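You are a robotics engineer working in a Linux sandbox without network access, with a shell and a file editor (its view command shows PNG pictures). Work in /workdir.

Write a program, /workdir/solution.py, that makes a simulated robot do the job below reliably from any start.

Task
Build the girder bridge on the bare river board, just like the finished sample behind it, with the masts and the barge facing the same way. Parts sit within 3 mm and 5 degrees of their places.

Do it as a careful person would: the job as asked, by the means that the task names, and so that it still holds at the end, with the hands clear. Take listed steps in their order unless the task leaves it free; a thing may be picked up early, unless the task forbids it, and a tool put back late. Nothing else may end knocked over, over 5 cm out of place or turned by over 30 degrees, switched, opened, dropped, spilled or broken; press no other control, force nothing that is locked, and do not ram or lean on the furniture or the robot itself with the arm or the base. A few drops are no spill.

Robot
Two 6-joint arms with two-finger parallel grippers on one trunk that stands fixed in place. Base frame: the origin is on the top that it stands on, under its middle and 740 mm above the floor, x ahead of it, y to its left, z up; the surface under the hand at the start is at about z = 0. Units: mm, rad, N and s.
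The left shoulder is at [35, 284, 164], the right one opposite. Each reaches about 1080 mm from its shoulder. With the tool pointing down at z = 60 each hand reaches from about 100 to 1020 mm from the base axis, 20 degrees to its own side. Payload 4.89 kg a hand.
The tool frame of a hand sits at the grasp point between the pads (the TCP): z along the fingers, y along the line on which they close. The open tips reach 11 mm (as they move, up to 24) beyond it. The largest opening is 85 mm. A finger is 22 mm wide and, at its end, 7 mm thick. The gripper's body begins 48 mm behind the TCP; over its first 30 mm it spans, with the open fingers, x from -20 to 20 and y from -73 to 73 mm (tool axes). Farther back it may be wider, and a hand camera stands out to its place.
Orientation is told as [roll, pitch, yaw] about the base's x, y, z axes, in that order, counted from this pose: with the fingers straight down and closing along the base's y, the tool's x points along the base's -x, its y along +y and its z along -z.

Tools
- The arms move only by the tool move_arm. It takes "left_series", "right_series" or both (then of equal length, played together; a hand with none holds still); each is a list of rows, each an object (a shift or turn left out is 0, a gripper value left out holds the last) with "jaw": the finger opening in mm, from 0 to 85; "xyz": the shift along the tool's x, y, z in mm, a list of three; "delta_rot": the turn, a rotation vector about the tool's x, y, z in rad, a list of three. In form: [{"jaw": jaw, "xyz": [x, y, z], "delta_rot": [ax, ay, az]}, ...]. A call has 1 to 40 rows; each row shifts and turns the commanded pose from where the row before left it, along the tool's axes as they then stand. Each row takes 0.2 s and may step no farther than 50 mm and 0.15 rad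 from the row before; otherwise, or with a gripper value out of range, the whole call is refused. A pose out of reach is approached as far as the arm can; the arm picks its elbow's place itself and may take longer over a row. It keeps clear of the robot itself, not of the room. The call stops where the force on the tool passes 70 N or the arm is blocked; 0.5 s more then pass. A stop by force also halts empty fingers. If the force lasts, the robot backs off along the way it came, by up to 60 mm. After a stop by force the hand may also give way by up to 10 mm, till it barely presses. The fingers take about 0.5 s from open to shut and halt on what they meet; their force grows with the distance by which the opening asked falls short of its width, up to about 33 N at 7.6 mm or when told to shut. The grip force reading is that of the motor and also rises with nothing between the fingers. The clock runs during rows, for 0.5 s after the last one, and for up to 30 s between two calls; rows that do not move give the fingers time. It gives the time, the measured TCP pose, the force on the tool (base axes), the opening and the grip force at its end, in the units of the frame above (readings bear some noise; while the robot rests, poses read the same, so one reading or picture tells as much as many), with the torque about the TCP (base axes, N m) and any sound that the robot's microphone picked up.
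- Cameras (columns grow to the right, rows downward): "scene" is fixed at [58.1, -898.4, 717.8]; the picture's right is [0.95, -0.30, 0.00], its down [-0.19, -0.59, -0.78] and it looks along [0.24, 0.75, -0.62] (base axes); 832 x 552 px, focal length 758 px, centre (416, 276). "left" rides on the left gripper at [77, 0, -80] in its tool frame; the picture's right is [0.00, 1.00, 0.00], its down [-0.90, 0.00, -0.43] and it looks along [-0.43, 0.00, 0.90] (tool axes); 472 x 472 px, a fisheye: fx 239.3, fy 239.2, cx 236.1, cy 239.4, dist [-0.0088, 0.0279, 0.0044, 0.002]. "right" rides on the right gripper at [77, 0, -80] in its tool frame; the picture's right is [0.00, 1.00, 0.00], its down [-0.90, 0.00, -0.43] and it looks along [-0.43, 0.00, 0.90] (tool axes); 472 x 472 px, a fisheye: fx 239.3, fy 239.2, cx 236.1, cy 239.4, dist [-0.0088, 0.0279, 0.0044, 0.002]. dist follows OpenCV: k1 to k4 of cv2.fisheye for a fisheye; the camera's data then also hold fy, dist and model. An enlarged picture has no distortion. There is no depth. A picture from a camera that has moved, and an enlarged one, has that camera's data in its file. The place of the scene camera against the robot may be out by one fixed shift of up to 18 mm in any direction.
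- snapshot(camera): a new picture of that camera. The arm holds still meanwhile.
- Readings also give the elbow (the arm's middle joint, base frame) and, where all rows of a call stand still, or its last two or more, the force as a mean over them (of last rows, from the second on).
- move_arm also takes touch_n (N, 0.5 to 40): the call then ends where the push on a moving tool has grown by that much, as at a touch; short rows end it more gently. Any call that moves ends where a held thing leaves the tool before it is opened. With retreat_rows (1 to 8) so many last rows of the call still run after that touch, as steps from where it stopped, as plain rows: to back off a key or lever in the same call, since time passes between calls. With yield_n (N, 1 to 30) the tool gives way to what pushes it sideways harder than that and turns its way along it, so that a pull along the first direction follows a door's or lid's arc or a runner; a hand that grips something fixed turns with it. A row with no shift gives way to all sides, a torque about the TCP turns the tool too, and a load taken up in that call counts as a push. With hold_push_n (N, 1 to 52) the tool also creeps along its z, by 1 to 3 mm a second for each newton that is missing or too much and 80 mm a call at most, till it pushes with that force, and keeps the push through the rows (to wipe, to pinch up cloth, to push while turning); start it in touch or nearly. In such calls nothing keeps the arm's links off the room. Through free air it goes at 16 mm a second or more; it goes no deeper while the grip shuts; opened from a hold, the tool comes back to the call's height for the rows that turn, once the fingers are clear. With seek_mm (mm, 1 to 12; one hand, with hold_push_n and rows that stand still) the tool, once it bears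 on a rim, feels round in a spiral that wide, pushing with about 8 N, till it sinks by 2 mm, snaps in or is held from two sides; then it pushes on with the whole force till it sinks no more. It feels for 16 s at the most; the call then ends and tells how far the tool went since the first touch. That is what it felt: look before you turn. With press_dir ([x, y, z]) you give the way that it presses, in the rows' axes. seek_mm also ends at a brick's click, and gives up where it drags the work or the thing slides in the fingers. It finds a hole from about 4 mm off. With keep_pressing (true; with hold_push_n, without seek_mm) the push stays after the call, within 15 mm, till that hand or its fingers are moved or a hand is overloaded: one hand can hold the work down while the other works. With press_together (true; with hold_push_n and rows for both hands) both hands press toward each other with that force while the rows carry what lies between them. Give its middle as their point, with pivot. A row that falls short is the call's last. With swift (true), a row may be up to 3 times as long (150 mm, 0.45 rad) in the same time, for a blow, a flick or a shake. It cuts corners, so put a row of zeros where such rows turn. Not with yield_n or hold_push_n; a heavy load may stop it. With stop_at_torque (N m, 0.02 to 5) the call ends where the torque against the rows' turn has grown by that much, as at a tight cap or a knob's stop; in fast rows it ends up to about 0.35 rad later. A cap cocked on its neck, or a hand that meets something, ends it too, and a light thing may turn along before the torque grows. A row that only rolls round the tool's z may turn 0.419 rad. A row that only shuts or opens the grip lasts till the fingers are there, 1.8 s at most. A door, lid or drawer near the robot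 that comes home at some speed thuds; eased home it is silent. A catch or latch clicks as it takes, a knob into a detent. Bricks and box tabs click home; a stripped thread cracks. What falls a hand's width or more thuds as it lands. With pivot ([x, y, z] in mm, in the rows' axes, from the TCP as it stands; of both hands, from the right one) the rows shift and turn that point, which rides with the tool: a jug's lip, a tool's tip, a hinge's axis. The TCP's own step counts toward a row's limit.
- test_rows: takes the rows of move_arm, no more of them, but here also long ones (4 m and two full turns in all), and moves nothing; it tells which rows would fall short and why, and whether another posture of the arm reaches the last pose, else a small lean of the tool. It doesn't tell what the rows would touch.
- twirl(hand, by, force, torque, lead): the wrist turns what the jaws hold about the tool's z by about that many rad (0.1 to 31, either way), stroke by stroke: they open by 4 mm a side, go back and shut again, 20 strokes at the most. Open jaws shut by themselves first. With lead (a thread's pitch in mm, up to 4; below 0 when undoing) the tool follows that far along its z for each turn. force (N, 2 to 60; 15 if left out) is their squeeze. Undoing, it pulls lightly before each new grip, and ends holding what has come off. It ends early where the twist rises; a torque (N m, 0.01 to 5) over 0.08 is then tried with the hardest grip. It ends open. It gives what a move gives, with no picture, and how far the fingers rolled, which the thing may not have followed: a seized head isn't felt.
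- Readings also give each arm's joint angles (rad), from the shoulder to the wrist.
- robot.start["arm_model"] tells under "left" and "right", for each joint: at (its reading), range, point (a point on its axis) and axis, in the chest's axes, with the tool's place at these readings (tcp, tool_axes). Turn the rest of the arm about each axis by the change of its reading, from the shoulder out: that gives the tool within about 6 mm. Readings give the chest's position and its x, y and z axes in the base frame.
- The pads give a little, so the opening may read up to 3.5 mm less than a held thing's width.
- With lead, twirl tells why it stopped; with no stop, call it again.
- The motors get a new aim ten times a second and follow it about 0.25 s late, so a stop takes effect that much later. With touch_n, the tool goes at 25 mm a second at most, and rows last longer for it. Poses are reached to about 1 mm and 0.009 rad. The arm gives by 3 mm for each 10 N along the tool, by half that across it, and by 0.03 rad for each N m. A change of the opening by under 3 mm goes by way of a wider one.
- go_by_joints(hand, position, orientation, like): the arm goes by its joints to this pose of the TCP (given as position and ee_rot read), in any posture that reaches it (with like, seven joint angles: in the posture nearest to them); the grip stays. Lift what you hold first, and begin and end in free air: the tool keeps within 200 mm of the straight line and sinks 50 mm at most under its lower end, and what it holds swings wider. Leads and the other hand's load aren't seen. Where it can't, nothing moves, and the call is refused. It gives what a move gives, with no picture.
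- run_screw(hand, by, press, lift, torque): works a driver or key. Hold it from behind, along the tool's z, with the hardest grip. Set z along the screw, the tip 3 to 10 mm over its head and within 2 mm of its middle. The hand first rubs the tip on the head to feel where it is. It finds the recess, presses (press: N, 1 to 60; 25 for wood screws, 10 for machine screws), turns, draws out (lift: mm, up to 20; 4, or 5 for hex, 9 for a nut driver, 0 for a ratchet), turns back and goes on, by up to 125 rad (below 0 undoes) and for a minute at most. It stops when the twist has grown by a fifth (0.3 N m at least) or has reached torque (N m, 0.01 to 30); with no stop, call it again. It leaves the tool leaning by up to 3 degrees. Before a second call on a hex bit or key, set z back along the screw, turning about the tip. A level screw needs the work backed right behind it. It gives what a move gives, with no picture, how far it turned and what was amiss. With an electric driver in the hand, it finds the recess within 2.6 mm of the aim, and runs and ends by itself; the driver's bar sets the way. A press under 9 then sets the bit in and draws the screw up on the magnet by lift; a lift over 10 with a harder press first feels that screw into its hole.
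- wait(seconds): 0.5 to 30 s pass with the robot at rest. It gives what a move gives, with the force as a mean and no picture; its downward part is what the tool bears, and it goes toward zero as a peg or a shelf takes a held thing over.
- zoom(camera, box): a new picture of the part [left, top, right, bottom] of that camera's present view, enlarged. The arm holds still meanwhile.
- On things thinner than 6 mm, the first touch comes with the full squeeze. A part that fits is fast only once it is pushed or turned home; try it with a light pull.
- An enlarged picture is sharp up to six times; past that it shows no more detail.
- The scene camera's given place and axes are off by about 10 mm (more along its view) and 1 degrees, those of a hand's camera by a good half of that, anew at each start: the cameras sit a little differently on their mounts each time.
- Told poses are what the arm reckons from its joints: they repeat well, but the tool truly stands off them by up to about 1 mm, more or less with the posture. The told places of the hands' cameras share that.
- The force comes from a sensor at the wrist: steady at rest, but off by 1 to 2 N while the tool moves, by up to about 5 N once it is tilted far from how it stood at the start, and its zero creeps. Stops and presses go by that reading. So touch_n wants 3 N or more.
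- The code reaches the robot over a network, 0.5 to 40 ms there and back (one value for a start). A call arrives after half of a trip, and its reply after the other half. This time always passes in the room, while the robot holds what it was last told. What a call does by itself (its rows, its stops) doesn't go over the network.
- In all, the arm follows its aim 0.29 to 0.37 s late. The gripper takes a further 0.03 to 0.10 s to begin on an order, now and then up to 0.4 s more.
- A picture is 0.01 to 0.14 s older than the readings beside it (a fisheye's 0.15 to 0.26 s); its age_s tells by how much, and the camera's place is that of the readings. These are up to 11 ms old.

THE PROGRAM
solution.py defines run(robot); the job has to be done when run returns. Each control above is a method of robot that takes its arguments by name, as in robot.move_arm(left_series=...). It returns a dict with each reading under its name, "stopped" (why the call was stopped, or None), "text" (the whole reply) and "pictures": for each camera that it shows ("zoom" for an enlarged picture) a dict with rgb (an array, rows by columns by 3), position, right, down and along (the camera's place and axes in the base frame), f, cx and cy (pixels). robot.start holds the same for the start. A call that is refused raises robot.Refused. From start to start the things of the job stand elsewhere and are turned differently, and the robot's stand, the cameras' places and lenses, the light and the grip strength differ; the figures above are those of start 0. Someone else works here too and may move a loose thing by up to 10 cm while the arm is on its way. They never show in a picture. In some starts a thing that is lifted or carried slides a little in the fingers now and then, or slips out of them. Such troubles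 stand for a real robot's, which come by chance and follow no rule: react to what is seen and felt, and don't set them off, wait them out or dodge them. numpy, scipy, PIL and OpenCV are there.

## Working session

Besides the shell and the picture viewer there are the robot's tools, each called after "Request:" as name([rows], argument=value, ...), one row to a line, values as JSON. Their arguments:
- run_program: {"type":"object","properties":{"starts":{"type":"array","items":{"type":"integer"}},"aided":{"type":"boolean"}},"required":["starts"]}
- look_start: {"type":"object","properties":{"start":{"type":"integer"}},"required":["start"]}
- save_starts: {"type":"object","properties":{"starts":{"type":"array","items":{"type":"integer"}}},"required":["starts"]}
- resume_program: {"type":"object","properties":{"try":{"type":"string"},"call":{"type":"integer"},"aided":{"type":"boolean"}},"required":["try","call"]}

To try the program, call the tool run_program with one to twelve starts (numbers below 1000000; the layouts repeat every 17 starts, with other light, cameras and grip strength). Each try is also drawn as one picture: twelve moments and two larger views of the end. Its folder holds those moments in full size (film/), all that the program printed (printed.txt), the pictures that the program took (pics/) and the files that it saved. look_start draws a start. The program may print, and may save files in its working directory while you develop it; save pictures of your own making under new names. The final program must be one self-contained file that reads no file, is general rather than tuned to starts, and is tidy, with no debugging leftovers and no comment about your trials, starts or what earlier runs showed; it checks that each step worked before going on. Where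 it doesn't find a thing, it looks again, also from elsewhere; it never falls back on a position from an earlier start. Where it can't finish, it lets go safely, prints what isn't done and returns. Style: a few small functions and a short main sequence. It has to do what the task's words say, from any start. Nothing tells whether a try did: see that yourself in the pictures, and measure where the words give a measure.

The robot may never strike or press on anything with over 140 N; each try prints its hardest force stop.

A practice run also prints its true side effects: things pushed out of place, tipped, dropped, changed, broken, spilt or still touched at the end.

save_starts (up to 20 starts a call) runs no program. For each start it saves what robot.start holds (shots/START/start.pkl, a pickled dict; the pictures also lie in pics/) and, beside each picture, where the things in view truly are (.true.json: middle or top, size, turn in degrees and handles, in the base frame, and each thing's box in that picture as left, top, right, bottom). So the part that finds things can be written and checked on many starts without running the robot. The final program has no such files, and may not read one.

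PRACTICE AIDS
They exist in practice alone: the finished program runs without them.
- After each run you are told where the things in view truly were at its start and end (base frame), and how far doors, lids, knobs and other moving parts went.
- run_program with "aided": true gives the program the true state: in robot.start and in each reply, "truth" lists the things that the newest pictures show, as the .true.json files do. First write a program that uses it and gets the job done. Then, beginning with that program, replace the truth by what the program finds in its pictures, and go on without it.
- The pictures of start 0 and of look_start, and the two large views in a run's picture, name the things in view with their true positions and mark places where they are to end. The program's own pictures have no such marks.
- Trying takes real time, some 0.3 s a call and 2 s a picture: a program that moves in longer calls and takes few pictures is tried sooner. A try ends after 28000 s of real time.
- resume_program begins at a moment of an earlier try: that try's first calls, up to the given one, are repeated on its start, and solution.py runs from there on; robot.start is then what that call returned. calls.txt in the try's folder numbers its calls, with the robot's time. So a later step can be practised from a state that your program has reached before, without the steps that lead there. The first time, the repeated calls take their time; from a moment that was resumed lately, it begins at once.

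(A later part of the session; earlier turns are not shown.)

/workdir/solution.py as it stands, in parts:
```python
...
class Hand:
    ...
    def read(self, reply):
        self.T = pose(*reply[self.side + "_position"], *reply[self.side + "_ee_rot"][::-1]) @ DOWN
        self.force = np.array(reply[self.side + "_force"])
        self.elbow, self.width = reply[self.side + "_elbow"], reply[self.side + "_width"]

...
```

```bash
cd /workdir; ls -la solution.py; wc -l solution.py; python3 -c "import ast;ast.parse(open('solution.py').read());print('parses')"; grep -nE "open\(|pickle|np\.load|imread|imwrite|truth" solution.py | head; ls -d */ | head -50; ls -lat | head -10; ls -la /tmp/src031 | head -20
```

```text
-rw-r--r-- 1 agent agent 90931 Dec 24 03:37 solution.py
1903 solution.py
parses
dev/
pics/
runs/
shots/
src/
start0/
total 124
drwxr-xr-x 108 agent agent  4096 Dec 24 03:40 runs
-rw-r--r--   1 agent agent 90931 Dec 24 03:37 solution.py
drwxr-xr-x   2 agent agent  4096 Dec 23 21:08 dev
drwxr-xr-x   2 agent agent  4096 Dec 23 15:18 src
drwxr-xr-x   8 agent agent  4096 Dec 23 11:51 .
drwxr-xr-x  19 agent agent  4096 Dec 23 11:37 shots
drwxr-xr-x   2 agent agent  4096 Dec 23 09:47 pics
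drwxr-xr-x  22 root  root   4096 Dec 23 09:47 ..
drwxr-xr-x   3 agent agent  4096 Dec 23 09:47 start0
total 120
drwxr-xr-x  2 agent agent  4096 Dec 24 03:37 .
drwxrwxrwt 11 root  root   4096 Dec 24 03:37 ..
-rw-r--r--  1 agent agent  7189 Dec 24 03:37 p1_geom.py
-rw-r--r--  1 agent agent  6978 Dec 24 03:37 p2_kit.py
-rw-r--r--  1 agent agent 10984 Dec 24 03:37 p3_fit.py
-rw-r--r--  1 agent agent  5215 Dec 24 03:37 p3b_find.py
-rw-r--r--  1 agent agent  5843 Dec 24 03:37 p3c_fallen.py
-rw-r--r--  1 agent agent 10621 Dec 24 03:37 p4_hand.py
-rw-r--r--  1 agent agent  8850 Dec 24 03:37 p5_bench.py
-rw-r--r--  1 agent agent  8774 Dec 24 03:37 p6_survey.py
-rw-r--r--  1 agent agent 10061 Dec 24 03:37 p7_grips.py
-rw-r--r--  1 agent agent 15139 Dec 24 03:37 p8_job.py
-rw-r--r--  1 agent agent  3027 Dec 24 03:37 p9_main.py
```

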